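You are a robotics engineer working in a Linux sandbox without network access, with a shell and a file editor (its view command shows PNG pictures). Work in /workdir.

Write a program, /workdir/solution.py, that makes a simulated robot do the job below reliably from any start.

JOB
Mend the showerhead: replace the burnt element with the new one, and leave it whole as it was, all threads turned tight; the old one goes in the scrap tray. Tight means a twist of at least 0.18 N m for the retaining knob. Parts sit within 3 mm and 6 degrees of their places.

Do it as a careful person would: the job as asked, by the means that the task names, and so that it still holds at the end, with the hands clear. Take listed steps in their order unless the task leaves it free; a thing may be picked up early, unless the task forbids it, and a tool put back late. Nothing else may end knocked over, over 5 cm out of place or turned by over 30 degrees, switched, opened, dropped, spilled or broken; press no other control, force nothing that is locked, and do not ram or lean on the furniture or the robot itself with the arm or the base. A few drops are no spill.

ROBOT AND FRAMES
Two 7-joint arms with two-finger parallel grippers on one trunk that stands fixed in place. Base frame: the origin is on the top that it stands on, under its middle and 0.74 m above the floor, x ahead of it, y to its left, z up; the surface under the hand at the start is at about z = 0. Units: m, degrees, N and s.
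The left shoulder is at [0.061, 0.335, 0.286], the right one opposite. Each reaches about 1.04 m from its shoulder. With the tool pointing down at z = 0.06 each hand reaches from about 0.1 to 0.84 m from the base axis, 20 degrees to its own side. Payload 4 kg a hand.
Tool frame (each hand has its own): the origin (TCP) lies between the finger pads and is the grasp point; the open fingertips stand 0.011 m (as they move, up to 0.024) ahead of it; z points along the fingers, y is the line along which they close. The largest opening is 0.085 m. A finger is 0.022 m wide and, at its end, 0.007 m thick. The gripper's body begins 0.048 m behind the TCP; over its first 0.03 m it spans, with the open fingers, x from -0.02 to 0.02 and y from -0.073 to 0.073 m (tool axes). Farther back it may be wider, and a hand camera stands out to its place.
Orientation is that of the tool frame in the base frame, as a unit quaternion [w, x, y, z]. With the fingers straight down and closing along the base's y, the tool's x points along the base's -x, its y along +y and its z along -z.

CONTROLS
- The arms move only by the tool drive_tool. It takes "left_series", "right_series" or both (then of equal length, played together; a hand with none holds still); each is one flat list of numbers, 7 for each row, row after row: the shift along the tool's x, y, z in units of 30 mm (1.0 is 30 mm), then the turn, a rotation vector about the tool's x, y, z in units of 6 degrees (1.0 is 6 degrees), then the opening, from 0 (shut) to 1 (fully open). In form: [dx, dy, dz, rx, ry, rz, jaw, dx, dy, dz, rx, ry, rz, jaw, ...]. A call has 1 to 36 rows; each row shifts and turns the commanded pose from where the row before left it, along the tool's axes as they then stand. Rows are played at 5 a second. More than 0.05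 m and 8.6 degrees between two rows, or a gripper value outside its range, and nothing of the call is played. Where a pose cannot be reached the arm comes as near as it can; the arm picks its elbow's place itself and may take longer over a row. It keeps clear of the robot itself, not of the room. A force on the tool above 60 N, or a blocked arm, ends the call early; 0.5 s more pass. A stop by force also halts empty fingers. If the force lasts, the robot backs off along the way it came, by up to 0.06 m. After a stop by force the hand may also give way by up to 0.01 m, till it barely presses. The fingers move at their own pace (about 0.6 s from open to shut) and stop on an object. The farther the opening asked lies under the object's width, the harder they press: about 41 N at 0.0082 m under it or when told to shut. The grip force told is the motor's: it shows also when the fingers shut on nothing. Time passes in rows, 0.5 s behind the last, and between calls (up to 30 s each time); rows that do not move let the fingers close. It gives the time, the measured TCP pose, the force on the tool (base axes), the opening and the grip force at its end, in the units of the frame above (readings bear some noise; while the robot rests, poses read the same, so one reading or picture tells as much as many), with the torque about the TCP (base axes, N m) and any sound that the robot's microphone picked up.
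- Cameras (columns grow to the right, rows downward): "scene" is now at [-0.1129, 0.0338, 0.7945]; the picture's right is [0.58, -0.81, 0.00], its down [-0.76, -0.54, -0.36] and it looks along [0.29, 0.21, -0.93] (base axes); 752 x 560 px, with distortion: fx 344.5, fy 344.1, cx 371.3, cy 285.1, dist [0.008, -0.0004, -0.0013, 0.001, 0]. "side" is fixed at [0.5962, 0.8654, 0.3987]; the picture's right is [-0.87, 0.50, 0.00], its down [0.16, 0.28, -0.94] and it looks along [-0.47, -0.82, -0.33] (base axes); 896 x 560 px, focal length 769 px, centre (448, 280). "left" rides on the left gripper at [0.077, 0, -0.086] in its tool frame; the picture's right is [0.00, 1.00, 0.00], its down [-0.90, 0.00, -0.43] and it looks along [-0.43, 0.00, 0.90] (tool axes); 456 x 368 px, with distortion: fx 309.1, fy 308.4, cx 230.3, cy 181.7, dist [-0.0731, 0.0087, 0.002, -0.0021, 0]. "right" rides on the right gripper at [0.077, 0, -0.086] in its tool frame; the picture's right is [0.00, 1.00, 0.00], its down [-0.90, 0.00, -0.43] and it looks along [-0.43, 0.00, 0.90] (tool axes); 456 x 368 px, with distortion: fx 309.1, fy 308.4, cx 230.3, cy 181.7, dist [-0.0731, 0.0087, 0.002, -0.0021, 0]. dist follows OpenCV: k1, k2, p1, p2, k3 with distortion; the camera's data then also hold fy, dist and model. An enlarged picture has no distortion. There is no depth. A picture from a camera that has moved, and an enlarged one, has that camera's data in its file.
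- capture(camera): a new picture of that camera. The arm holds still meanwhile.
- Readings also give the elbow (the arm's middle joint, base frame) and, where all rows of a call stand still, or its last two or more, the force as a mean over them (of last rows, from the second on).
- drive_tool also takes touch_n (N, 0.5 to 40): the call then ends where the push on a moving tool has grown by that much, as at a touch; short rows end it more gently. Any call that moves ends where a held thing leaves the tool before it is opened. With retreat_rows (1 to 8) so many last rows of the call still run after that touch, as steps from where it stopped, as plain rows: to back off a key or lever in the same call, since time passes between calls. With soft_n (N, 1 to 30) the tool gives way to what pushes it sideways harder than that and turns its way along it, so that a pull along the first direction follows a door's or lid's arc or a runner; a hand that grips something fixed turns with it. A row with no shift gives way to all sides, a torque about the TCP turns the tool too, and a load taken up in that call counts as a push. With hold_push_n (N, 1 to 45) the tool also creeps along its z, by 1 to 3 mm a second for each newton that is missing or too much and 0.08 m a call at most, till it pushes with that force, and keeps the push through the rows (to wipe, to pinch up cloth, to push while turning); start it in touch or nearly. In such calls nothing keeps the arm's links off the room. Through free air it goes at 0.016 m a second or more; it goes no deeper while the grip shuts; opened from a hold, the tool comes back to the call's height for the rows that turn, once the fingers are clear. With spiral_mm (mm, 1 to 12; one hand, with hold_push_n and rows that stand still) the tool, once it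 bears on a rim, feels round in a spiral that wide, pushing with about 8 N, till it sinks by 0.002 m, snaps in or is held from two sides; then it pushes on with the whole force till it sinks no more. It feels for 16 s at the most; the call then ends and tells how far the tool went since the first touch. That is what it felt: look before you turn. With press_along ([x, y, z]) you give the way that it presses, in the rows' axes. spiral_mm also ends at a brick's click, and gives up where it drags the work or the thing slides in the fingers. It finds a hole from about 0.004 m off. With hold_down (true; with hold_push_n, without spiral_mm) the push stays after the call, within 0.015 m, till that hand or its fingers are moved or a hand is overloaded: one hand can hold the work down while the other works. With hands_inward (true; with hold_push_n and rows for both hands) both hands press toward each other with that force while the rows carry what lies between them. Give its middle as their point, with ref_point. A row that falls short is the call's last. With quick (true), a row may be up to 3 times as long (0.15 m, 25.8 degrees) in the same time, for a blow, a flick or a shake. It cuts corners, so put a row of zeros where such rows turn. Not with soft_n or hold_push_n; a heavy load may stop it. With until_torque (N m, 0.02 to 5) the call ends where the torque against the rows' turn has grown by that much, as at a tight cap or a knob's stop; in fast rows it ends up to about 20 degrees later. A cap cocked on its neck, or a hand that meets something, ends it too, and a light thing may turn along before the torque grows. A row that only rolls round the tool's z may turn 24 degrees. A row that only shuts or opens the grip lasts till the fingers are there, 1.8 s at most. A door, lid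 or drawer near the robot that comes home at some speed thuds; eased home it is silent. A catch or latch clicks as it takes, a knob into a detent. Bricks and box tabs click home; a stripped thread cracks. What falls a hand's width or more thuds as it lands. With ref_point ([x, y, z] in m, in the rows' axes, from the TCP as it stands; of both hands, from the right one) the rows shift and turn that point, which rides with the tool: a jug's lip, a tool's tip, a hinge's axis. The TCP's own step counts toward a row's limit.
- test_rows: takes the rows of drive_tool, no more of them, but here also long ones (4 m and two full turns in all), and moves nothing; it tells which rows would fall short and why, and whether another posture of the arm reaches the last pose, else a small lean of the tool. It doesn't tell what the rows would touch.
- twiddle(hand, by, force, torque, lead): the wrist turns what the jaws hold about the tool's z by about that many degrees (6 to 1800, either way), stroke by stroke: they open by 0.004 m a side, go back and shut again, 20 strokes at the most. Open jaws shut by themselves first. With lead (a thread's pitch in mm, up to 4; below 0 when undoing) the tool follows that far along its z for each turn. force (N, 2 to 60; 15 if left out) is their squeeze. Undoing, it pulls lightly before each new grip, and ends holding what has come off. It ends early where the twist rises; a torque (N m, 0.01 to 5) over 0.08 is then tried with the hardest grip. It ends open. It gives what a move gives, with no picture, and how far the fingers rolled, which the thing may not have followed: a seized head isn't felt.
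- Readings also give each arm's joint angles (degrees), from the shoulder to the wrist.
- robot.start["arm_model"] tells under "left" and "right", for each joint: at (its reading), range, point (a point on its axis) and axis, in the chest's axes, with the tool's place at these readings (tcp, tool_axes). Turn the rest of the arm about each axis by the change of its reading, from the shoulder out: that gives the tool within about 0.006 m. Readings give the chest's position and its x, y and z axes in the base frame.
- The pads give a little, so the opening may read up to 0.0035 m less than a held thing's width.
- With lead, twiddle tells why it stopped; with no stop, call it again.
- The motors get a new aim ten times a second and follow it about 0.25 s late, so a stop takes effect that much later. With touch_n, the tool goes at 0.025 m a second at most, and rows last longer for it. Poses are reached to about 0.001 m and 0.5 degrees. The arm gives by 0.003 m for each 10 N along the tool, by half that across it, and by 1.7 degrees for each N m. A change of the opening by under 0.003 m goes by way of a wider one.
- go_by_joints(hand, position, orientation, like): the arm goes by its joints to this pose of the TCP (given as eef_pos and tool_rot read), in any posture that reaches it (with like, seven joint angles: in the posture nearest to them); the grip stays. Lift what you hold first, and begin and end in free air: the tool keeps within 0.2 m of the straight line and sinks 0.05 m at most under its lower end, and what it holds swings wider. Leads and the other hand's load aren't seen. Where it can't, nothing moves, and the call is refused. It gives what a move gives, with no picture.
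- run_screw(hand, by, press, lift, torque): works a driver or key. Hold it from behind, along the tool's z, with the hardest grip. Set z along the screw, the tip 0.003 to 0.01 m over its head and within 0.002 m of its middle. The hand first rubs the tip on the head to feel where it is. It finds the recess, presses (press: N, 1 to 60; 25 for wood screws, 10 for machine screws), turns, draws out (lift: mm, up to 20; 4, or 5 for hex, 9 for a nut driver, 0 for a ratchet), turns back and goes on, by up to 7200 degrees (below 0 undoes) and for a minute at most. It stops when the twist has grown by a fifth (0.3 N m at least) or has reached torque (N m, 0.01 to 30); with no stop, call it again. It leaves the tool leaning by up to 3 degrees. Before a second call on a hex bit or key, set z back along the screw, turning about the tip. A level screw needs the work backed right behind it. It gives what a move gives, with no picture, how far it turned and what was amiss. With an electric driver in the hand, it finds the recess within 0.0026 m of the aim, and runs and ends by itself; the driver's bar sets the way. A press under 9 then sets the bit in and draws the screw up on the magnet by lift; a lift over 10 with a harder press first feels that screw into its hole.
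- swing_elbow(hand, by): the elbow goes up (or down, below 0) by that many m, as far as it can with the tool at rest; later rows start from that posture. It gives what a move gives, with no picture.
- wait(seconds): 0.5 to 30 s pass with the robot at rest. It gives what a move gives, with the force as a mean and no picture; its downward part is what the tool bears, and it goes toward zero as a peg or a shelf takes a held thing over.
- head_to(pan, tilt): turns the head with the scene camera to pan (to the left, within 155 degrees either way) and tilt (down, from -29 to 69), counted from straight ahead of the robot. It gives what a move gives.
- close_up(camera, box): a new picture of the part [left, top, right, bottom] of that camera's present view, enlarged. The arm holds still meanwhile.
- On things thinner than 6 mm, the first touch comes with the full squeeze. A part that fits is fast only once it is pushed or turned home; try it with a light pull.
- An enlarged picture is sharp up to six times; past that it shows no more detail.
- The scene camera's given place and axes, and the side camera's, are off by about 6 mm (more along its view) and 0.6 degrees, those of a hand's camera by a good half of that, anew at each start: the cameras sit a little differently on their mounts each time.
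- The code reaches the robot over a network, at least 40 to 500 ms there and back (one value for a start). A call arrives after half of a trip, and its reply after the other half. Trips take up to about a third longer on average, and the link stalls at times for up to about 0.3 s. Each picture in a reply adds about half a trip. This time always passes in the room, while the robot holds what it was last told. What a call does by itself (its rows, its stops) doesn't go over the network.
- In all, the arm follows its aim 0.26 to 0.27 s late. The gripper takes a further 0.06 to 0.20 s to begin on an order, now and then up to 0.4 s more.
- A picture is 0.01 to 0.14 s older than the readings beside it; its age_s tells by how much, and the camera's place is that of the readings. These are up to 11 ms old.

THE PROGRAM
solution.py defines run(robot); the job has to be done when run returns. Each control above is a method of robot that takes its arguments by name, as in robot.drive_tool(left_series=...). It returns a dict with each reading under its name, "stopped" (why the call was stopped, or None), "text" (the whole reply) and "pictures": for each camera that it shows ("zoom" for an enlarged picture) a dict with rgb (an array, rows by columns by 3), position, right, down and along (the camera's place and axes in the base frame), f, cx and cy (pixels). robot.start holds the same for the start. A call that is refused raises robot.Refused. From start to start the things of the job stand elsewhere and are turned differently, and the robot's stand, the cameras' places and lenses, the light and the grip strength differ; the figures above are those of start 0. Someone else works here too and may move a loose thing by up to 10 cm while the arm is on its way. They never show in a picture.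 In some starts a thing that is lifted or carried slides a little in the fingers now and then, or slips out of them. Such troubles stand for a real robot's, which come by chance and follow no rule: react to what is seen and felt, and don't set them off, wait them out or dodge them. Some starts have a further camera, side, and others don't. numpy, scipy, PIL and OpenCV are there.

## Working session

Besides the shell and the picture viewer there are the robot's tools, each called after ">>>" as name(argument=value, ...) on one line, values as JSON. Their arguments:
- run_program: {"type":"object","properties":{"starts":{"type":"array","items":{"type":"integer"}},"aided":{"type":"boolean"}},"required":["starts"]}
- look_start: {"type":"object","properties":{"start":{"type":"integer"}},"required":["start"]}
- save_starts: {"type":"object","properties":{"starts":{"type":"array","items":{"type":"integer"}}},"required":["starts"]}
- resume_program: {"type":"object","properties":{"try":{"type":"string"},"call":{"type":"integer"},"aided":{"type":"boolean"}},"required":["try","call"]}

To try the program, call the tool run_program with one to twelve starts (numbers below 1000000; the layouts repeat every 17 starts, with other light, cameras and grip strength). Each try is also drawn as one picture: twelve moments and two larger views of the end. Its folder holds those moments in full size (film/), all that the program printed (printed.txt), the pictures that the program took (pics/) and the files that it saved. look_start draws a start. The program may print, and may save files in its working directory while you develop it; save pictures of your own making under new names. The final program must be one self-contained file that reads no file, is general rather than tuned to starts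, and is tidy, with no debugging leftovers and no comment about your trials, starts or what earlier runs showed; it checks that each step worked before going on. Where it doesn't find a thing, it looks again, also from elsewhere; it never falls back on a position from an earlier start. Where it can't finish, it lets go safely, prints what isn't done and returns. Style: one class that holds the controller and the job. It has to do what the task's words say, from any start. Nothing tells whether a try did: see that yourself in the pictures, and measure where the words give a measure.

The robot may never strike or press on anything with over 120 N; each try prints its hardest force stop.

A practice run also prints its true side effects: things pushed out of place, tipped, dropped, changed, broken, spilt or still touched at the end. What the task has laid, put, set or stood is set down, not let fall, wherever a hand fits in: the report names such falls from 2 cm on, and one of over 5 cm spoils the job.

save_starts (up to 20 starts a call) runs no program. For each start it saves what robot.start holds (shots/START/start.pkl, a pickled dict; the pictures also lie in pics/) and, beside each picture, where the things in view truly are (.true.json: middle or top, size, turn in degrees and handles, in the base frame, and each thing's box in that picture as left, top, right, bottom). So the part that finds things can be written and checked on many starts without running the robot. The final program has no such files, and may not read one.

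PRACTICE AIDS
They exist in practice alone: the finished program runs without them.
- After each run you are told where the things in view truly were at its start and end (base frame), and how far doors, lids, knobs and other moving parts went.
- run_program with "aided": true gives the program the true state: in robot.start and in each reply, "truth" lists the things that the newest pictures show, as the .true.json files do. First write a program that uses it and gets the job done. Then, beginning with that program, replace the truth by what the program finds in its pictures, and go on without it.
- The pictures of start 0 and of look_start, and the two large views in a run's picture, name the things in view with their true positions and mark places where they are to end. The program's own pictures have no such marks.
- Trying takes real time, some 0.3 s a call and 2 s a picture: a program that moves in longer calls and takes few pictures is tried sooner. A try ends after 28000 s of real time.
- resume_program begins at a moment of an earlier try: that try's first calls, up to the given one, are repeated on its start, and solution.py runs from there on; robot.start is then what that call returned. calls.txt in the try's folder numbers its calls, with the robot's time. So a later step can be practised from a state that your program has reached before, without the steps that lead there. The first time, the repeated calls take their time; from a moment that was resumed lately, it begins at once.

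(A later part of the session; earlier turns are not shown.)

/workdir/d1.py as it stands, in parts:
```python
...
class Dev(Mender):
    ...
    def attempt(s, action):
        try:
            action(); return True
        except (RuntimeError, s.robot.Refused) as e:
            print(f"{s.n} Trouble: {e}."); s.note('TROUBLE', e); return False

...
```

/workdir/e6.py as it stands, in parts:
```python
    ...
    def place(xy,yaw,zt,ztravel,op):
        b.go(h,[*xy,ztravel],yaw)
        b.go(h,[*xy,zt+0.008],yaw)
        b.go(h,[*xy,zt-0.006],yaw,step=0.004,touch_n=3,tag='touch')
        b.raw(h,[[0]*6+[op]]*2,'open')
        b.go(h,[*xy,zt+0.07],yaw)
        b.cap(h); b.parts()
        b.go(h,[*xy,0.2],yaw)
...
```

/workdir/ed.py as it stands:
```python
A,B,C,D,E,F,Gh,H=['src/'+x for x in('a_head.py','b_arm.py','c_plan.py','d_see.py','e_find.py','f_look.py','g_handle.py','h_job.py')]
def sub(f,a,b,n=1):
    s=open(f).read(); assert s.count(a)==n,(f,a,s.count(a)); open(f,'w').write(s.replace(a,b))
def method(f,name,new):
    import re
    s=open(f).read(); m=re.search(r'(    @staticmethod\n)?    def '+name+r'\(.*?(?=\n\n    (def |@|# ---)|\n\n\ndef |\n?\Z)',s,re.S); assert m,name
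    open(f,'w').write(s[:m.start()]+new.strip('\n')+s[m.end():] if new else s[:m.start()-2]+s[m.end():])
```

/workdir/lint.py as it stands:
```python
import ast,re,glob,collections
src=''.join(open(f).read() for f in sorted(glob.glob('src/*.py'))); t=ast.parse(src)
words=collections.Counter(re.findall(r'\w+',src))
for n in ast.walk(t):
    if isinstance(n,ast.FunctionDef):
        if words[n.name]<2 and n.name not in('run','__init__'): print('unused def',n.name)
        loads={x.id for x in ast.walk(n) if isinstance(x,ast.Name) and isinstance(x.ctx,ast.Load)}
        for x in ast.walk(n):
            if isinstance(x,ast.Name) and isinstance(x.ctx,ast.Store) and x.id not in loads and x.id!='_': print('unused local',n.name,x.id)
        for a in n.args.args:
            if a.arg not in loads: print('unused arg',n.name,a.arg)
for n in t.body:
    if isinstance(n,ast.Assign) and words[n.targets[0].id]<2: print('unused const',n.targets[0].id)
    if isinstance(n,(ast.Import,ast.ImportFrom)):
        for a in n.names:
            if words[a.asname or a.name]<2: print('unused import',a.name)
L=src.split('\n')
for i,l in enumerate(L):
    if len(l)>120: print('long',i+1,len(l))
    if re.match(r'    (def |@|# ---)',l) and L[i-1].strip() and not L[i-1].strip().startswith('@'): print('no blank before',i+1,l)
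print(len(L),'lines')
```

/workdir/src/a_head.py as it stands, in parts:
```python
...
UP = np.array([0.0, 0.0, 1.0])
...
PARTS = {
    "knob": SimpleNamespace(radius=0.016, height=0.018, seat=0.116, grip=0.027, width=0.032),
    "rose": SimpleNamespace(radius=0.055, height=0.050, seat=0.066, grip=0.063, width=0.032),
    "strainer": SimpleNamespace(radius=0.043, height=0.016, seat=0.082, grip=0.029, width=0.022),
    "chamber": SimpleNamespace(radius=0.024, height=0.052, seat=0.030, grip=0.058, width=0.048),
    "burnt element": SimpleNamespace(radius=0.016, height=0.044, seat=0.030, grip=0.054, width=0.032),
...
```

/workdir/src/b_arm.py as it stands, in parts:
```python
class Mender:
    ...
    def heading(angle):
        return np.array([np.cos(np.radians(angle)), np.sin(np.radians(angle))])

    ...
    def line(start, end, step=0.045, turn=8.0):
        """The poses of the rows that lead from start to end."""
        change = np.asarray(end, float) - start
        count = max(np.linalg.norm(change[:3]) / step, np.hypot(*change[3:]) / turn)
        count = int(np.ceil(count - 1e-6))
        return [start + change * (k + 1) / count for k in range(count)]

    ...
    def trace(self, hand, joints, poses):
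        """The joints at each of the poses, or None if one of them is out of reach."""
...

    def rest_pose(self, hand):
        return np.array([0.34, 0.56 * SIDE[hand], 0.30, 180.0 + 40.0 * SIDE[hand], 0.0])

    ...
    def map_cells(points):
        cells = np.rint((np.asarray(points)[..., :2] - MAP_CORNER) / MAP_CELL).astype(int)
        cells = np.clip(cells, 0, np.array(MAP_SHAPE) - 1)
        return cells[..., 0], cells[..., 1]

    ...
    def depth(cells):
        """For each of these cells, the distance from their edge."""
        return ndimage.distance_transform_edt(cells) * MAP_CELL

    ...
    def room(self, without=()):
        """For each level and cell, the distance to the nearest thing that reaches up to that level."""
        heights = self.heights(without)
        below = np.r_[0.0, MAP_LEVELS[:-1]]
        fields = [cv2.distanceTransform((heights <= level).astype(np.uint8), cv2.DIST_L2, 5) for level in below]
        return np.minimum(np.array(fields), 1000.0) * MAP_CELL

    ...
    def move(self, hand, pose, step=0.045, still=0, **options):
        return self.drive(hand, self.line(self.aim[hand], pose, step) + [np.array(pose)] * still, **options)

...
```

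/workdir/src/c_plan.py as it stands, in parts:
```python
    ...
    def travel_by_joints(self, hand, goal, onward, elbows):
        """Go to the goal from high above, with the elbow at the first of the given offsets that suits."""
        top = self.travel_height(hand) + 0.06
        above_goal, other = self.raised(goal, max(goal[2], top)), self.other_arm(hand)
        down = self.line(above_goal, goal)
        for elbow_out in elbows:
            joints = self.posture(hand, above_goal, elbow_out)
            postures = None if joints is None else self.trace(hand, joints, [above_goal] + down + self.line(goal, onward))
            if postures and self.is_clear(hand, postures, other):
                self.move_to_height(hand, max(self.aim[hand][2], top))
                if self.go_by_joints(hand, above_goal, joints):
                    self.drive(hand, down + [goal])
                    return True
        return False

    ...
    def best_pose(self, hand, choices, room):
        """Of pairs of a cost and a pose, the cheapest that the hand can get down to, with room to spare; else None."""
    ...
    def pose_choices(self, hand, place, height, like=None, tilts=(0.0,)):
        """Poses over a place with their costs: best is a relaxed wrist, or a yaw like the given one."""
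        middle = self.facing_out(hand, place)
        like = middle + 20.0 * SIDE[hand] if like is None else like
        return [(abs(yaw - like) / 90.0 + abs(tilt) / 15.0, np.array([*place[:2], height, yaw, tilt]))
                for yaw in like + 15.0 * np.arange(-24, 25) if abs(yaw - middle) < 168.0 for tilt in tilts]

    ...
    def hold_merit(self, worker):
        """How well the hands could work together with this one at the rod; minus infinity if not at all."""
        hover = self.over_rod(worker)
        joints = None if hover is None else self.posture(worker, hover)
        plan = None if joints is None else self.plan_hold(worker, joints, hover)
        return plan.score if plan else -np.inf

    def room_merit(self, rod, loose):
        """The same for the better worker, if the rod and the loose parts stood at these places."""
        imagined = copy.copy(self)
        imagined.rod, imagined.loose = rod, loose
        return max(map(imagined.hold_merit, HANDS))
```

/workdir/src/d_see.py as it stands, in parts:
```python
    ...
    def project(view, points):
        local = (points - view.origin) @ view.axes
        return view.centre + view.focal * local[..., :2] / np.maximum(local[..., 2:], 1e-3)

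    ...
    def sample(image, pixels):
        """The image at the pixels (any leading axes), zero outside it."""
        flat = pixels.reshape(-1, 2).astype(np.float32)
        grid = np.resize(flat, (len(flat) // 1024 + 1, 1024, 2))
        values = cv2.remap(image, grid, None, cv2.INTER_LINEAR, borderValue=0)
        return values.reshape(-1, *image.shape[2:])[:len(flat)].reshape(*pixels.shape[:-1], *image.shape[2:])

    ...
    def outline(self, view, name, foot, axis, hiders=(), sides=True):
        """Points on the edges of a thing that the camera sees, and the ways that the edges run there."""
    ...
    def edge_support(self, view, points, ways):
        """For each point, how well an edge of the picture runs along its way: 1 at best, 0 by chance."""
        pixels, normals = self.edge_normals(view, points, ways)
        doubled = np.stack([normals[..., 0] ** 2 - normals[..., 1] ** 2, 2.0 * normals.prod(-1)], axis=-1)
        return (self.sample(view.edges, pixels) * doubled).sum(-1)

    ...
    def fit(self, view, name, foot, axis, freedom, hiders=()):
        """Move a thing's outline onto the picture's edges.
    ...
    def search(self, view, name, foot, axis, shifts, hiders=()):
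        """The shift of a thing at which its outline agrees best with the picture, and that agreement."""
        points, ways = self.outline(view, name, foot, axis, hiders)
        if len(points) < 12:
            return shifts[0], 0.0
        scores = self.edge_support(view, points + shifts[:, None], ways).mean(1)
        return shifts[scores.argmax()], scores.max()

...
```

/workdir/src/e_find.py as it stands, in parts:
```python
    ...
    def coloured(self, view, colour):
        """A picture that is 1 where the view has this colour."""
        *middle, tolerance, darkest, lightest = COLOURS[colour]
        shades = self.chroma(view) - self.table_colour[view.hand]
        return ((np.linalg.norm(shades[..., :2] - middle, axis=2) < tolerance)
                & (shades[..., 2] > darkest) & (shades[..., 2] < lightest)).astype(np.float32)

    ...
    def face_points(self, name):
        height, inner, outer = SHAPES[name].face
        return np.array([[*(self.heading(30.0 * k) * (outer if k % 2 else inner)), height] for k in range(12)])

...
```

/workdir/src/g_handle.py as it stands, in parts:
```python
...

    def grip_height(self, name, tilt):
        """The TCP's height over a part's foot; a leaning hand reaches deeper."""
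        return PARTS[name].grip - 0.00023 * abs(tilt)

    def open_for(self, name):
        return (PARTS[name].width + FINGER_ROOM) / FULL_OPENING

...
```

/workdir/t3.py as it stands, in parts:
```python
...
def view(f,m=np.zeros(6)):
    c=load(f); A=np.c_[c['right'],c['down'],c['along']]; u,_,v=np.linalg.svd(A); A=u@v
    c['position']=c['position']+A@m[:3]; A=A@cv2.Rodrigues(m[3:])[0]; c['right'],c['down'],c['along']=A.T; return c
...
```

```bash
cd /workdir && awk 'length>120{print FILENAME":"FNR": "$0}' src/*.py
```

```text
src/b_arm.py:296:         """Come down to a pose in free air, at the end in short rows, and learn how far the hand has drifted on its way."""
src/c_plan.py:58:             postures = None if joints is None else self.trace(hand, joints, [above_goal] + down + self.line(goal, onward))
src/c_plan.py:124:         """For each yaw that the worker can take over the rod: its balls as it hovers, at the knob and at the element."""
src/d_see.py:239:         return max((self.fit(view, name, start + self.search(view, name, start, UP, shifts, hiders)[0], UP, freedom, hiders)
src/e_find.py:84:         colour = self.sample(self.coloured(view, shape.colour), self.project(view, feet[:, None] + self.face_points(name)))
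src/e_find.py:106:             points = foot + np.linspace(0.07, 0.115, 8)[:, None, None] * along + np.outer([-0.02, -0.008, 0.008, 0.02], aside)
src/e_find.py:111:             return self.edge_support(view, *self.outline(view, "pipe", foot, np.r_[self.heading(angle), 0.0], hiders)).sum()
src/e_find.py:203:                 sights.append((view, np.linalg.norm(found.foot - view.origin) / view.focal[0], points - found.foot, *rest))
src/g_handle.py:56:         """Stand the held part on a place. If it comes to rest too high, as on some other thing, keep it and tell False."""
src/g_handle.py:126:         """The pose for setting the held part on the bare table, clear of the holder's way and where taker gets at it."""
src/g_handle.py:131:         cost = 3.0 * from_rod + 50.0 * (np.maximum(0.028 - spare, 0.0) + np.maximum(0.075 + part.radius - from_way, 0.0))
src/g_handle.py:141:             found = self.best_pose(hand, self.pose_choices(hand, place, self.grip_height(name, tilt), None, [tilt]), room)
src/g_handle.py:170:         cells = [cell for cell in map(tuple, np.argwhere(depth > min(0.04, depth.max() - 0.008))) if not np.any(np.mod(cell, 2))]
src/g_handle.py:183:         merits = [self.room_merit(goal, {}) if room[self.map_cells(outline + goal - self.rod)].min() > 0.005 else -np.inf
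src/g_handle.py:188:             self.move(hand, self.aim[hand] + np.r_[goals[np.argmax(merits)] - self.rod, 0.0, 0.0, 0.0], step=0.004, touch_n=15.0)
src/g_handle.py:200:         for name in sorted(self.loose, key=lambda name: from_way[self.map_cells(self.loose[name])] - PARTS[name].radius):
src/g_handle.py:299:         """Turn the seated knob on, slowly, as far as the pads take it along. Tell whether its twist is that of a tight one."""
src/h_job.py:10:                 merits[hand] = max(self.hold_merit(hand), -10.0) - sum(0.1 * found[0] if found else 0.6 for found in errands)
src/h_job.py:150:         if not self.attempt(partial(self.move_to_height, hand, height, step=0.01)) and "out of reach" in self.state["text"]:
```

```bash
cd /workdir && python - <<'E'
from ed import *
sub(B,'"""Come down to a pose in free air, at the end in short rows, and learn how far the hand has drifted on its way."""','"""Come down to a pose in free air, at the end in short rows, and learn how far the hand has drifted."""')
sub(C,'''        down = self.line(above_goal, goal)
''','''        down = self.line(above_goal, goal)
        whole_way = [above_goal, *down, *self.line(goal, onward)]
''')
sub(C,'self.trace(hand, joints, [above_goal] + down + self.line(goal, onward))','self.trace(hand, joints, whole_way)')
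sub(C,'"""For each yaw that the worker can take over the rod: its balls as it hovers, at the knob and at the element."""','"""For each yaw that the worker can take over the rod: its balls when hovering, at knob and at element."""')
sub(D,'''        return max((self.fit(view, name, start + self.search(view, name, start, UP, shifts, hiders)[0], UP, freedom, hiders)
                    for start in starts), key=self.merit)''','''        starts = [start + self.search(view, name, start, UP, shifts, hiders)[0] for start in starts]
        return max((self.fit(view, name, start, UP, freedom, hiders) for start in starts), key=self.merit)''')
sub(E,'''        colour = self.sample(self.coloured(view, shape.colour), self.project(view, feet[:, None] + self.face_points(name)))
        feet = feet[colour.mean(1) > 0.5]''','''        faces = self.project(view, feet[:, None] + self.face_points(name))
        feet = feet[self.sample(self.coloured(view, shape.colour), faces).mean(1) > 0.5]''')
sub(E,'''            points = foot + np.linspace(0.07, 0.115, 8)[:, None, None] * along + np.outer([-0.02, -0.008, 0.008, 0.02], aside)
''','''            middles = foot + np.outer(np.linspace(0.07, 0.115, 8), along)
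            points = middles[:, None] + np.outer([-0.02, -0.008, 0.008, 0.02], aside)
''')
sub(E,'''            return self.edge_support(view, *self.outline(view, "pipe", foot, np.r_[self.heading(angle), 0.0], hiders)).sum()
''','''            points, ways = self.outline(view, "pipe", foot, np.r_[self.heading(angle), 0.0], hiders)
            return self.edge_support(view, points, ways).sum()
''')
sub(E,'''                sights.append((view, np.linalg.norm(found.foot - view.origin) / view.focal[0], points - found.foot, *rest))
''','''                scale = np.linalg.norm(found.foot - view.origin) / view.focal[0]
                sights.append((view, scale, points - found.foot, *rest))
''')
sub(Gh,'"""Stand the held part on a place. If it comes to rest too high, as on some other thing, keep it and tell False."""','"""Stand the held part on a place. If it rests too high, as on some other thing, keep it and tell False."""')
sub(Gh,'''"""The pose for setting the held part on the bare table, clear of the holder's way and where taker gets at it."""''','''"""The pose for setting the held part on the bare table, off the holder's way and where taker gets at it."""''')
sub(Gh,'''        cost = 3.0 * from_rod + 50.0 * (np.maximum(0.028 - spare, 0.0) + np.maximum(0.075 + part.radius - from_way, 0.0))
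        cost += 10.0 * spare
''','''        crowding = np.maximum(0.028 - spare, 0.0) + np.maximum(0.075 + part.radius - from_way, 0.0)
        cost = 3.0 * from_rod + 50.0 * crowding + 10.0 * spare
''')
sub(Gh,'''            found = self.best_pose(hand, self.pose_choices(hand, place, self.grip_height(name, tilt), None, [tilt]), room)
''','''            choices = self.pose_choices(hand, place, self.grip_height(name, tilt), tilts=[tilt])
            found = self.best_pose(hand, choices, room)
''')
sub(Gh,'''        cells = [cell for cell in map(tuple, np.argwhere(depth > min(0.04, depth.max() - 0.008))) if not np.any(np.mod(cell, 2))]
''','''        inner = np.argwhere(depth > min(0.04, depth.max() - 0.008))
        cells = [tuple(cell) for cell in inner if not np.any(cell % 2)]
''')
sub(Gh,'''        merits = [self.room_merit(goal, {}) if room[self.map_cells(outline + goal - self.rod)].min() > 0.005 else -np.inf
                  for goal in goals]
        if max(merits) > -np.inf:
''','''        goals = [goal for goal in goals if room[self.map_cells(outline + goal - self.rod)].min() > 0.005]
        merits = [self.room_merit(goal, {}) for goal in goals]
        if max(merits, default=-np.inf) > -np.inf:
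''')
sub(Gh,'''            self.move(hand, self.aim[hand] + np.r_[goals[np.argmax(merits)] - self.rod, 0.0, 0.0, 0.0], step=0.004, touch_n=15.0)
''','''            shift = goals[np.argmax(merits)] - self.rod
            self.move(hand, self.aim[hand] + np.r_[shift, 0.0, 0.0, 0.0], step=0.004, touch_n=15.0)
''')
sub(Gh,'''        for name in sorted(self.loose, key=lambda name: from_way[self.map_cells(self.loose[name])] - PARTS[name].radius):
''','''        gaps = {name: from_way[self.map_cells(place)] - PARTS[name].radius for name, place in self.loose.items()}
        for name in sorted(gaps, key=gaps.get):
''')
sub(Gh,'"""Turn the seated knob on, slowly, as far as the pads take it along. Tell whether its twist is that of a tight one."""','"""Turn the seated knob on, slowly, as far as the pads take it along. Tell whether its twist is a tight one."""'.replace('Tell whether its twist is a tight one.','Tell whether it measures tight.'))
sub(H,'''                merits[hand] = max(self.hold_merit(hand), -10.0) - sum(0.1 * found[0] if found else 0.6 for found in errands)
''','''                effort = sum(0.1 * found[0] if found else 0.6 for found in errands)
                merits[hand] = max(self.hold_merit(hand), -10.0) - effort
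''')
sub(H,'''        if not self.attempt(partial(self.move_to_height, hand, height, step=0.01)) and "out of reach" in self.state["text"]:
''','''        risen = self.attempt(partial(self.move_to_height, hand, height, step=0.01))
        if not risen and "out of reach" in self.state["text"]:
''')
sub(B,'    def rest_pose(self, hand):','    @staticmethod\n    def rest_pose(hand):')
sub(Gh,'    def grip_height(self, name, tilt):','    @staticmethod\n    def grip_height(name, tilt):')
sub(Gh,'    def open_for(self, name):','    @staticmethod\n    def open_for(name):')
s=open(D).read(); open(D,'w').write('\n'+s)
E
python lint.py; cat s1.txt s2.txt | cut -c1-250
```

```text
1917 lines
1000 map 105 body step 5 [0.1   0.113] 7 right 556 0.0155 OK 
1100 map 110 new element step 6 [0.153 0.1   0.   ] right 602 0.0268 OK 
```

```bash
cd /workdir && cat src/*.py > solution.py && cp solution.py final_v2.py && OMP_NUM_THREADS=1 python sim.py 98 | cut -c1-200
```

```text
98 The showerhead is mended.
    right 568 s 322 calls 39 cpu (0.0236, 'right', 330) 34jjj calr4 160jjj 18 19 21 45jjj 47 23 21 22 151jjj
```

>>> run_program(starts=[126,127,128,129,130,131,132,133,134,135,136,137])

```text
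start 126: the program ran to its end; ended at 688 s after 324 calls; force stops 0; side effects: none; picture: runs/030_start126/film.png
truly, at the start (base frame, m): shower body middle [0.232, -0.089, 0.064], turned -133.0 degrees; spray rose middle [0.208, -0.115, 0.091], turned -133.0 degrees; new element middle [0.203, 0.141, 0.026], turned 161.0 degrees; retaining knob middle [0.208, -0.115, 0.125], turned -133.0 degrees; shower scrap top [0.226, -0.293, 0.004], turned -84.0 degrees; small yellow t-shirt middle [0.374, -0.453, 0.021]; green lead middle [0.412, -0.604, 0.002]; leaflet middle [0.603, -0.088, 0.133], turned -88.0 degrees; blue lead middle [0.462, -0.662, 0.002]; blue plug middle [0.348, -0.643, 0.006], turned -75.0 degrees; green plug middle [0.298, -0.585, 0.006], turned -77.0 degrees; green plug middle [0.298, -0.623, 0.006], turned -79.0 degrees; blue plug middle [0.348, -0.681, 0.006], turned 86.0 degrees; white plug middle [0.298, -0.7, 0.006], turned 89.0 degrees; scrap tray middle [0.226, -0.293, 0.011], turned -84.0 degrees; small orange t-shirt middle [0.379, 0.23, 0.023]
truly, at the end (base frame, m): shower body middle [0.23, -0.089, 0.064], turned -135.0 degrees; spray rose middle [0.204, -0.115, 0.091], turned -134.0 degrees; new element middle [0.204, -0.115, 0.052], turned 142.0 degrees; retaining knob middle [0.204, -0.115, 0.125], turned -165.0 degrees; burnt element middle [0.24, -0.26, 0.026], turned -117.0 degrees; shower scrap top [0.226, -0.293, 0.004], turned -84.0 degrees; green plug middle [0.298, -0.585, 0.006], turned -77.0 degrees; small yellow t-shirt middle [0.374, -0.453, 0.021]; yellow plug middle [0.298, 0.499, 0.006], turned -80.0 degrees; green plug middle [0.298, -0.623, 0.006], turned -79.0 degrees;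 blue plug middle [0.348, -0.643, 0.006], turned -75.0 degrees; green lead middle [0.412, -0.604, 0.002]; yellow plug middle [0.298, 0.461, 0.006], turned 69.0 degrees; black plug middle [0.348, 0.441, 0.006], turned -70.0 degrees; yellow lead middle [0.412, 0.48, 0.002]; blue plug middle [0.348, -0.681, 0.006], turned 86.0 degrees
The showerhead is mended.

start 127: the program ran to its end; ended at 751 s after 372 calls; force stops 0; side effects: none; picture: runs/030_start127/film.png
truly, at the start (base frame, m): shower body middle [0.226, 0.009, 0.064], turned 147.0 degrees; spray rose middle [0.196, 0.029, 0.091], turned 147.0 degrees; new element middle [0.158, 0.154, 0.022], turned 157.0 degrees; retaining knob middle [0.196, 0.029, 0.125], turned 147.0 degrees; shower scrap top [0.255, -0.2, 0.004], turned -97.0 degrees; leaflet middle [0.643, -0.044, 0.133], turned -95.0 degrees; small orange t-shirt middle [0.429, 0.33, 0.023]; spares tray middle [0.267, 0.231, 0.011], turned -88.0 degrees; small yellow t-shirt middle [0.424, -0.353, 0.021]; scrap tray middle [0.255, -0.2, 0.011], turned -97.0 degrees; red plug middle [0.348, 0.445, 0.006], turned 55.0 degrees; red lead middle [0.463, 0.464, 0.002]; red plug middle [0.348, 0.483, 0.006], turned -84.0 degrees
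truly, at the end (base frame, m): shower body middle [0.227, 0.008, 0.064], turned 148.0 degrees; spray rose middle [0.196, 0.027, 0.091], turned 151.0 degrees; new element middle [0.196, 0.027, 0.052], turned 148.0 degrees; retaining knob middle [0.196, 0.027, 0.125], turned 129.0 degrees; burnt element middle [0.27, -0.181, 0.026], turned 38.0 degrees; shower scrap top [0.255, -0.2, 0.004], turned -97.0 degrees; yellow plug middle [0.348, 0.561, 0.006], turned 69.0 degrees; yellow plug middle [0.348, 0.599, 0.006], turned -80.0 degrees; green plug middle [0.348, -0.523, 0.006], turned -79.0 degrees; white plug middle [0.348, -0.6, 0.006], turned 89.0 degrees; black plug middle [0.398, 0.541, 0.006], turned -70.0 degrees; blue plug middle [0.398, -0.543, 0.006], turned -75.0 degrees; blue plug middle [0.398, -0.581, 0.006], turned 86.0 degrees; green plug middle [0.348, -0.485, 0.006], turned -77.0 degrees; red plug middle [0.348, 0.483, 0.006], turned -84.0 degrees; black plug middle [0.398, 0.503, 0.006], turned -75.0 degrees
Trouble: the right arm was stopped: stopped in row 1 (right hand): the held thing left the tool; the commanded pose is now the measured one.
The showerhead is mended.

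start 128: the program ran to its end; ended at 679 s after 321 calls; force stops 0; side effects: none; picture: runs/030_start128/film.png
truly, at the start (base frame, m): shower body middle [0.098, 0.127, 0.064], turned 179.0 degrees; spray rose middle [0.062, 0.128, 0.091], turned 179.0 degrees; new element middle [0.26, 0.016, 0.022], turned -167.0 degrees; retaining knob middle [0.062, 0.128, 0.125], turned 179.0 degrees; shower scrap top [0.177, -0.184, 0.004], turned -77.0 degrees; leaflet middle [0.593, -0.008, 0.133], turned -91.0 degrees; small orange t-shirt middle [0.379, 0.38, 0.023]; red lead middle [0.413, 0.514, 0.002]; black plug middle [0.348, 0.553, 0.006], turned -75.0 degrees; red plug middle [0.298, 0.495, 0.006], turned 55.0 degrees; red plug middle [0.298, 0.533, 0.006], turned -84.0 degrees; black plug middle [0.348, 0.591, 0.006], turned -70.0 degrees; black lead middle [0.462, 0.572, 0.002]; yellow lead middle [0.412, 0.63, 0.002]; yellow plug middle [0.298, 0.611, 0.006], turned 69.0 degrees; yellow plug middle [0.298, 0.649, 0.006], turned -80.0 degrees
truly, at the end (base frame, m): shower body middle [0.097, 0.125, 0.064], turned 180.0 degrees; spray rose middle [0.061, 0.125, 0.091], turned 179.0 degrees; new element middle [0.061, 0.125, 0.052], turned -153.0 degrees; retaining knob middle [0.061, 0.125, 0.125], turned 176.0 degrees; burnt element middle [0.16, -0.15, 0.026], turned 151.0 degrees; shower scrap top [0.177, -0.184, 0.004], turned -77.0 degrees; black plug middle [0.348, 0.553, 0.006], turned -75.0 degrees; blue plug middle [0.348, -0.531, 0.006], turned 86.0 degrees; black plug middle [0.348, 0.591, 0.006], turned -70.0 degrees; white plug middle [0.298, -0.55, 0.006], turned 89.0 degrees; red plug middle [0.298,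 0.533, 0.006], turned -84.0 degrees; yellow plug middle [0.298, 0.611, 0.006], turned 69.0 degrees; blue plug middle [0.348, -0.493, 0.006], turned -75.0 degrees; red plug middle [0.298, 0.495, 0.006], turned 55.0 degrees; green plug middle [0.298, -0.473, 0.006], turned -79.0 degrees; yellow plug middle [0.298, 0.649, 0.006], turned -80.0 degrees
The showerhead is mended.

start 129: the program ran to its end; ended at 668 s after 346 calls; force stops 0; side effects: none; picture: runs/030_start129/film.png
truly, at the start (base frame, m): shower body middle [0.22, -0.053, 0.064], turned -158.0 degrees; spray rose middle [0.187, -0.067, 0.091], turned -158.0 degrees; new element middle [0.208, 0.161, 0.026], turned -27.0 degrees; retaining knob middle [0.187, -0.067, 0.125], turned -158.0 degrees; shower scrap top [0.25, -0.256, 0.004], turned -89.0 degrees; leaflet middle [0.596, -0.058, 0.133], turned -92.0 degrees; small yellow t-shirt middle [0.424, -0.403, 0.021]; green lead middle [0.462, -0.554, 0.002]; blue lead middle [0.512, -0.612, 0.002]; green plug middle [0.348, -0.535, 0.006], turned -77.0 degrees; blue plug middle [0.398, -0.593, 0.006], turned -75.0 degrees; small orange t-shirt middle [0.429, 0.28, 0.023]; green plug middle [0.348, -0.573, 0.006], turned -79.0 degrees; blue plug middle [0.398, -0.631, 0.006], turned 86.0 degrees; white plug middle [0.348, -0.65, 0.006], turned 89.0 degrees; scrap tray middle [0.25, -0.256, 0.011], turned -89.0 degrees
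truly, at the end (base frame, m): shower body middle [0.221, -0.053, 0.064], turned -157.0 degrees; spray rose middle [0.188, -0.066, 0.091], turned -153.0 degrees; new element middle [0.188, -0.067, 0.052], turned -36.0 degrees; retaining knob middle [0.188, -0.067, 0.125], turned -176.0 degrees; burnt element middle [0.247, -0.239, 0.026], turned 125.0 degrees; shower scrap top [0.25, -0.256, 0.004], turned -89.0 degrees; green plug middle [0.348, -0.573, 0.006], turned -79.0 degrees; green plug middle [0.348, -0.535, 0.006], turned -77.0 degrees; blue plug middle [0.398, -0.593, 0.006], turned -75.0 degrees; white plug middle [0.348, -0.65, 0.006], turned 89.0 degrees; blue plug middle [0.398, -0.631, 0.006], turned 86.0 degrees; black plug middle [0.398, 0.453, 0.006], turned -75.0 degrees; red plug middle [0.348, 0.433, 0.006], turned -84.0 degrees; green lead middle [0.462, -0.554, 0.002]; small yellow t-shirt middle [0.424, -0.403, 0.021]; red plug middle [0.348, 0.395, 0.006], turned 55.0 degrees
The showerhead is mended.

start 130: the program ran to its end; ended at 879 s after 504 calls; force stops 0; side effects: none; picture: runs/030_start130/film.png
truly, at the start (base frame, m): shower body middle [0.226, -0.109, 0.064], turned -162.0 degrees; spray rose middle [0.192, -0.121, 0.091], turned -162.0 degrees; new element middle [0.159, 0.086, 0.026], turned -135.0 degrees; retaining knob middle [0.192, -0.121, 0.125], turned -162.0 degrees; shower scrap top [0.207, -0.305, 0.004], turned -97.0 degrees; leaflet middle [0.539, -0.156, 0.133], turned -87.0 degrees; small yellow t-shirt middle [0.374, -0.453, 0.021]; green lead middle [0.412, -0.604, 0.002]; blue plug middle [0.348, -0.643, 0.006], turned -75.0 degrees; green plug middle [0.298, -0.585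, 0.006], turned -77.0 degrees; green plug middle [0.298, -0.623, 0.006], turned -79.0 degrees; blue plug middle [0.348, -0.681, 0.006], turned 86.0 degrees; blue lead middle [0.462, -0.662, 0.002]; white plug middle [0.298, -0.7, 0.006], turned 89.0 degrees; small orange t-shirt middle [0.379, 0.23, 0.023]
truly, at the end (base frame, m): shower body middle [0.226, -0.109, 0.064], turned -162.0 degrees; heating chamber middle [0.36, -0.175, 0.026], turned 167.0 degrees; strainer disc middle [0.534, -0.53, 0.008], turned 117.0 degrees; spray rose middle [0.325, 0.06, 0.025], turned -164.0 degrees; new element middle [0.214, 0.134, 0.02], turned 70.0 degrees; retaining knob middle [0.315, -0.226, 0.009], turned 150.0 degrees; burnt element middle [0.198, -0.31, 0.026], turned 39.0 degrees; shower scrap top [0.207, -0.305, 0.004], turned -97.0 degrees; green plug middle [0.298, -0.585, 0.006], turned -77.0 degrees; small yellow t-shirt middle [0.374, -0.453, 0.021]; green plug middle [0.298, -0.623, 0.006], turned -79.0 degrees; blue plug middle [0.348, -0.643, 0.006], turned -75.0 degrees; green lead middle [0.412, -0.604, 0.002]; black plug middle [0.348, 0.441, 0.006], turned -70.0 degrees; yellow lead middle [0.412, 0.48, 0.002]; blue plug middle [0.348, -0.681, 0.006], turned 86.0 degrees
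Trouble: the right arm was stopped: stopped in row 1 (right hand): the held thing left the tool; the commanded pose is now the measured one.
Trouble: the new element could not be found.
Trouble: the new element could not be found.
Trouble: the new element could not be found.
Trouble: the new element could not be found.
Not done: put on the new element; put on the chamber; put on the strainer; put on the rose; screw the knob tight.

start 131: the program ran to its end; ended at 694 s after 329 calls; force stops 0; side effects: none; picture: runs/030_start131/film.png
truly, at the start (base frame, m): shower body middle [0.212, -0.084, 0.064], turned -176.0 degrees; spray rose middle [0.176, -0.087, 0.091], turned -176.0 degrees; new element middle [0.222, 0.055, 0.022], turned 6.0 degrees; retaining knob middle [0.176, -0.087, 0.125], turned -176.0 degrees; shower scrap top [0.249, -0.264, 0.004], turned -93.0 degrees; leaflet middle [0.649, -0.048, 0.133], turned -94.0 degrees; green lead middle [0.462, -0.554, 0.002]; small yellow t-shirt middle [0.424, -0.403, 0.021]; blue lead middle [0.512, -0.612, 0.002]; blue plug middle [0.398, -0.593, 0.006], turned -75.0 degrees; green plug middle [0.348, -0.535, 0.006], turned -77.0 degrees; blue plug middle [0.398, -0.631, 0.006], turned 86.0 degrees; green plug middle [0.348, -0.573, 0.006], turned -79.0 degrees; white plug middle [0.348, -0.65, 0.006], turned 89.0 degrees
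truly, at the end (base frame, m): shower body middle [0.209, -0.086, 0.064], turned -179.0 degrees; heating chamber middle [0.173, -0.087, 0.056], turned -179.0 degrees; strainer disc middle [0.173, -0.087, 0.09], turned -179.0 degrees; spray rose middle [0.173, -0.087, 0.091], turned -179.0 degrees; new element middle [0.173, -0.086, 0.052], turned -9.0 degrees; retaining knob middle [0.173, -0.086, 0.125], turned 47.0 degrees; burnt element middle [0.25, -0.25, 0.026], turned -177.0 degrees; shower scrap top [0.249, -0.264, 0.004], turned -93.0 degrees; green plug middle [0.348, -0.573, 0.006], turned -79.0 degrees; green plug middle [0.348, -0.535, 0.006], turned -77.0 degrees; yellow plug middle [0.348, 0.511, 0.006], turned 69.0 degrees; blue plug middle [0.398, -0.593, 0.006], turned -75.0 degrees; white plug middle [0.348, -0.65, 0.006], turned 89.0 degrees; black plug middle [0.398, 0.491, 0.006], turned -70.0 degrees; blue plug middle [0.398, -0.631, 0.006], turned 86.0 degrees; black plug middle [0.398, 0.453, 0.006], turned -75.0 degrees
The showerhead is mended.

start 132: the program ran to its end; ended at 815 s after 343 calls; force stops 0; side effects: none; picture: runs/030_start132/film.png
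truly, at the start (base frame, m): shower body middle [0.219, 0.152, 0.064], turned 168.0 degrees; spray rose middle [0.183, 0.16, 0.091], turned 168.0 degrees; new element middle [0.171, 0.287, 0.026], turned -170.0 degrees; retaining knob middle [0.183, 0.16, 0.125], turned 168.0 degrees; shower scrap top [0.204, -0.115, 0.004], turned -86.0 degrees; leaflet middle [0.603, 0.036, 0.133], turned -88.0 degrees; red lead middle [0.413, 0.564, 0.002]; black lead middle [0.462, 0.622, 0.002]; black plug middle [0.348, 0.603, 0.006], turned -75.0 degrees; black plug middle [0.348, 0.641, 0.006], turned -70.0 degrees; small orange t-shirt middle [0.379, 0.43, 0.023]; yellow lead middle [0.412, 0.68, 0.002]; red plug middle [0.298, 0.583, 0.006], turned -84.0 degrees; red plug middle [0.298, 0.545, 0.006], turned 55.0 degrees; yellow plug middle [0.298, 0.661, 0.006], turned 69.0 degrees; scrap tray middle [0.204, -0.115, 0.011], turned -86.0 degrees
truly, at the end (base frame, m): shower body middle [0.216, 0.152, 0.064], turned 169.0 degrees; spray rose middle [0.181, 0.159, 0.091], turned 168.0 degrees; new element middle [0.181, 0.159, 0.052], turned -111.0 degrees; retaining knob middle [0.181, 0.159, 0.125], turned 148.0 degrees; burnt element middle [0.19, -0.101, 0.026], turned 162.0 degrees; shower scrap top [0.204, -0.115, 0.004], turned -86.0 degrees; black plug middle [0.348, 0.603, 0.006], turned -75.0 degrees; red plug middle [0.298, 0.545, 0.006], turned 55.0 degrees; red plug middle [0.298, 0.583, 0.006], turned -84.0 degrees; white plug middle [0.298, -0.5, 0.006], turned 89.0 degrees; blue plug middle [0.348, -0.481, 0.006], turned 86.0 degrees; black plug middle [0.348, 0.641, 0.006], turned -70.0 degrees; red lead middle [0.413, 0.564, 0.002]; small orange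 t-shirt middle [0.379, 0.43, 0.023]; yellow plug middle [0.298, 0.661, 0.006], turned 69.0 degrees; blue plug middle [0.348, -0.443, 0.006], turned -75.0 degrees
The showerhead is mended.

start 133: the program ran to its end; ended at 827 s after 387 calls; force stops 0; side effects: none; picture: runs/030_start133/film.png
truly, at the start (base frame, m): shower body middle [0.219, 0.027, 0.064], turned 145.0 degrees; spray rose middle [0.19, 0.048, 0.091], turned 145.0 degrees; new element middle [0.036, 0.171, 0.022], turned -125.0 degrees; retaining knob middle [0.19, 0.048, 0.125], turned 145.0 degrees; shower scrap top [0.192, -0.237, 0.004], turned -92.0 degrees; small orange t-shirt middle [0.379, 0.33, 0.023]; leaflet middle [0.585, 0.012, 0.133], turned -95.0 degrees; red lead middle [0.413, 0.464, 0.002]; red plug middle [0.298, 0.445, 0.006], turned 55.0 degrees; black lead middle [0.462, 0.522, 0.002]; black plug middle [0.348, 0.503, 0.006], turned -75.0 degrees; red plug middle [0.298, 0.483, 0.006], turned -84.0 degrees; spares tray middle [0.215, 0.217, 0.011], turned -89.0 degrees; black plug middle [0.348, 0.541, 0.006], turned -70.0 degrees; small yellow t-shirt middle [0.374, -0.353, 0.021]; yellow lead middle [0.412, 0.58, 0.002]
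truly, at the end (base frame, m): shower body middle [0.212, 0.028, 0.064], turned 150.0 degrees; spray rose middle [0.18, 0.046, 0.091], turned 147.0 degrees; new element middle [0.181, 0.046, 0.052], turned -124.0 degrees; retaining knob middle [0.181, 0.046, 0.125], turned 106.0 degrees; burnt element middle [0.198, -0.231, 0.026], turned 122.0 degrees; shower scrap top [0.192, -0.237, 0.004], turned -92.0 degrees; black plug middle [0.348, 0.541, 0.006], turned -70.0 degrees; blue plug middle [0.348, -0.543, 0.006], turned -75.0 degrees; blue plug middle [0.348, -0.581, 0.006], turned 86.0 degrees; yellow plug middle [0.298, 0.561, 0.006], turned 69.0 degrees; black plug middle [0.348, 0.503, 0.006], turned -75.0 degrees; green plug middle [0.298, -0.523, 0.006], turned -79.0 degrees; white plug middle [0.298, -0.6, 0.006], turned 89.0 degrees; red plug middle [0.298, 0.483, 0.006], turned -84.0 degrees; green plug middle [0.298, -0.485, 0.006], turned -77.0 degrees; green lead middle [0.412, -0.504, 0.002]
Trouble: the fingers missed the new element.
The showerhead is mended.

start 134: the program ran to its end; ended at 658 s after 336 calls; force stops 0; side effects: none; picture: runs/030_start134/film.png
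truly, at the start (base frame, m): shower body middle [0.174, 0.104, 0.064], turned -163.0 degrees; spray rose middle [0.14, 0.093, 0.091], turned -163.0 degrees; new element middle [0.139, 0.234, 0.022], turned 94.0 degrees; retaining knob middle [0.14, 0.093, 0.125], turned -163.0 degrees; shower scrap top [0.246, -0.134, 0.004], turned -86.0 degrees; red lead middle [0.463, 0.564, 0.002]; black lead middle [0.512, 0.622, 0.002]; black plug middle [0.398, 0.603, 0.006], turned -75.0 degrees; black plug middle [0.398, 0.641, 0.006], turned -70.0 degrees; yellow lead middle [0.462, 0.68, 0.002]; small orange t-shirt middle [0.429, 0.43, 0.023]; red plug middle [0.348, 0.583, 0.006], turned -84.0 degrees; red plug middle [0.348, 0.545, 0.006], turned 55.0 degrees; yellow plug middle [0.348, 0.661, 0.006], turned 69.0 degrees; yellow plug middle [0.348, 0.699, 0.006], turned -80.0 degrees; leaflet middle [0.614, 0.096, 0.133], turned -90.0 degrees
truly, at the end (base frame, m): shower body middle [0.17, 0.108, 0.064], turned -164.0 degrees; spray rose middle [0.135, 0.098, 0.091], turned -161.0 degrees; new element middle [0.135, 0.098, 0.052], turned 163.0 degrees; retaining knob middle [0.135, 0.098, 0.125], turned -174.0 degrees; burnt element middle [0.24, -0.12, 0.026], turned -176.0 degrees; shower scrap top [0.246, -0.134, 0.004], turned -86.0 degrees; red plug middle [0.348, 0.545, 0.006], turned 55.0 degrees; red plug middle [0.348, 0.583, 0.006], turned -84.0 degrees; white plug middle [0.348, -0.5, 0.006], turned 89.0 degrees; black plug middle [0.398, 0.603, 0.006], turned -75.0 degrees; blue plug middle [0.398, -0.481, 0.006], turned 86.0 degrees; black plug middle [0.398, 0.641, 0.006], turned -70.0 degrees; yellow plug middle [0.348, 0.661, 0.006], turned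 69.0 degrees; small orange t-shirt middle [0.429, 0.43, 0.023]; blue plug middle [0.398, -0.443, 0.006], turned -75.0 degrees; red lead middle [0.463, 0.564, 0.002]
The showerhead is mended.

start 135: the program ran to its end; ended at 809 s after 368 calls; force stops 0; side effects: none; picture: runs/030_start135/film.png
truly, at the start (base frame, m): shower body middle [0.203, 0.185, 0.064], turned 172.0 degrees; spray rose middle [0.168, 0.19, 0.091], turned 172.0 degrees; new element middle [0.293, 0.352, 0.026], turned -31.0 degrees; retaining knob middle [0.168, 0.19, 0.125], turned 172.0 degrees; shower scrap top [0.234, -0.086, 0.004], turned -78.0 degrees; leaflet middle [0.632, 0.001, 0.133], turned -93.0 degrees; small orange t-shirt middle [0.429, 0.48, 0.023]; red lead middle [0.463, 0.614, 0.002]; black lead middle [0.512, 0.672, 0.002]; black plug middle [0.398, 0.653, 0.006], turned -75.0 degrees; red plug middle [0.348, 0.595, 0.006], turned 55.0 degrees; black plug middle [0.398, 0.691, 0.006], turned -70.0 degrees; yellow lead middle [0.462, 0.73, 0.002]; small yellow t-shirt middle [0.424, -0.203, 0.021]; scrap tray middle [0.234, -0.086, 0.011], turned -78.0 degrees; spares tray middle [0.251, 0.367, 0.011], turned -87.0 degrees
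truly, at the end (base frame, m): shower body middle [0.204, 0.189, 0.064], turned 173.0 degrees; spray rose middle [0.168, 0.194, 0.091], turned 174.0 degrees; new element middle [0.168, 0.193, 0.052], turned -24.0 degrees; retaining knob middle [0.168, 0.193, 0.125], turned -128.0 degrees; burnt element middle [0.241, -0.09, 0.026], turned -172.0 degrees; shower scrap top [0.234, -0.086, 0.004], turned -78.0 degrees; red plug middle [0.348, 0.595, 0.006], turned 55.0 degrees; small orange t-shirt middle [0.429, 0.48, 0.023]; white plug middle [0.348, -0.45, 0.006], turned 89.0 degrees; blue plug middle [0.398, -0.431, 0.006], turned 86.0 degrees; red lead middle [0.463, 0.614, 0.002]; blue plug middle [0.398, -0.393, 0.006], turned -75.0 degrees; green plug middle [0.348, -0.373, 0.006], turned -79.0 degrees; black lead middle [0.512, 0.672, 0.002]; spares tray middle [0.251, 0.367, 0.011], turned -87.0 degrees; green plug middle [0.348, -0.335, 0.006], turned -77.0 degrees
The showerhead is mended.

start 136: the program ran to its end; ended at 896 s after 417 calls; force stops 0; side effects: none; picture: runs/030_start136/film.png
truly, at the start (base frame, m): shower body middle [0.152, 0.166, 0.064], turned 133.0 degrees; spray rose middle [0.127, 0.192, 0.091], turned 133.0 degrees; new element middle [0.263, 0.438, 0.026], turned -4.0 degrees; retaining knob middle [0.127, 0.192, 0.125], turned 133.0 degrees; shower scrap top [0.237, -0.074, 0.004], turned -88.0 degrees; red lead middle [0.463, 0.614, 0.002]; black plug middle [0.398, 0.653, 0.006], turned -75.0 degrees; black plug middle [0.398, 0.691, 0.006], turned -70.0 degrees; black lead middle [0.512, 0.672, 0.002]; red plug middle [0.348, 0.633, 0.006], turned -84.0 degrees; small orange t-shirt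 middle [0.429, 0.48, 0.023]; red plug middle [0.348, 0.595, 0.006], turned 55.0 degrees; yellow lead middle [0.462, 0.73, 0.002]; leaflet middle [0.598, 0.156, 0.133], turned -89.0 degrees; yellow plug middle [0.348, 0.711, 0.006], turned 69.0 degrees; scrap tray middle [0.237, -0.074, 0.011], turned -88.0 degrees
truly, at the end (base frame, m): shower body middle [0.148, 0.168, 0.064], turned 134.0 degrees; heating chamber middle [0.123, 0.193, 0.056], turned 133.0 degrees; spray rose middle [0.123, 0.194, 0.091], turned 133.0 degrees; new element middle [0.123, 0.194, 0.052], turned -51.0 degrees; retaining knob middle [0.123, 0.194, 0.125], turned 119.0 degrees; burnt element middle [0.23, -0.059, 0.026], turned 169.0 degrees; shower scrap top [0.237, -0.074, 0.004], turned -88.0 degrees; red plug middle [0.348, 0.595, 0.006], turned 55.0 degrees; small orange t-shirt middle [0.429, 0.48, 0.023]; red plug middle [0.348, 0.633, 0.006], turned -84.0 degrees; white plug middle [0.348, -0.45, 0.006], turned 89.0 degrees; black plug middle [0.398, 0.653, 0.006], turned -75.0 degrees; blue plug middle [0.398, -0.431, 0.006], turned 86.0 degrees; black plug middle [0.398, 0.691, 0.006], turned -70.0 degrees; red lead middle [0.463, 0.614, 0.002]; yellow plug middle [0.348, 0.711, 0.006], turned 69.0 degrees
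The showerhead is mended.

start 137: the program ran to its end; ended at 762 s after 398 calls; force stops 0; side effects: none; picture: runs/030_start137/film.png
truly, at the start (base frame, m): shower body middle [0.279, -0.052, 0.064], turned -150.0 degrees; spray rose middle [0.248, -0.07, 0.091], turned -150.0 degrees; new element middle [0.162, 0.221, 0.026], turned -37.0 degrees; retaining knob middle [0.248, -0.07, 0.125], turned -150.0 degrees; shower scrap top [0.188, -0.278, 0.004], turned -89.0 degrees; leaflet middle [0.58, -0.007, 0.133], turned -90.0 degrees; small yellow t-shirt middle [0.374, -0.403, 0.021]; green lead middle [0.412, -0.554, 0.002]; green plug middle [0.298, -0.535, 0.006], turned -77.0 degrees; blue lead middle [0.462, -0.612, 0.002]; blue plug middle [0.348, -0.593, 0.006], turned -75.0 degrees; maize cup middle [0.88, 0.13, 0.168], turned 0.0 degrees; green plug middle [0.298, -0.573, 0.006], turned -79.0 degrees; bean cup middle [0.88, -0.02, 0.168], turned 0.0 degrees; small orange t-shirt middle [0.379, 0.28, 0.023]; blue plug middle [0.348, -0.631, 0.006], turned 86.0 degrees
truly, at the end (base frame, m): shower body middle [0.279, -0.052, 0.064], turned -152.0 degrees; spray rose middle [0.248, -0.07, 0.091], turned -150.0 degrees; new element middle [0.248, -0.069, 0.052], turned -4.0 degrees; retaining knob middle [0.248, -0.069, 0.125], turned -86.0 degrees; burnt element middle [0.189, -0.272, 0.026], turned 164.0 degrees; shower scrap top [0.186, -0.278, 0.004], turned -89.0 degrees; blue plug middle [0.348, -0.593, 0.006], turned -75.0 degrees; green plug middle [0.298, -0.573, 0.006], turned -79.0 degrees; yellow plug middle [0.298, 0.549, 0.006], turned -80.0 degrees; green plug middle [0.298, -0.535, 0.006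], turned -77.0 degrees; yellow plug middle [0.298, 0.511, 0.006], turned 69.0 degrees; blue plug middle [0.348, -0.631, 0.006], turned 86.0 degrees; black plug middle [0.348, 0.491, 0.006], turned -70.0 degrees; green lead middle [0.412, -0.554, 0.002]; yellow lead middle [0.412, 0.53, 0.002]; white plug middle [0.298, -0.65, 0.006], turned 89.0 degrees
Trouble: the showerhead's pipe could not be measured.
Trouble: the right arm was stopped: stopped in row 1 (right hand): the held thing left the tool; the commanded pose is now the measured one.
The showerhead is mended.
```

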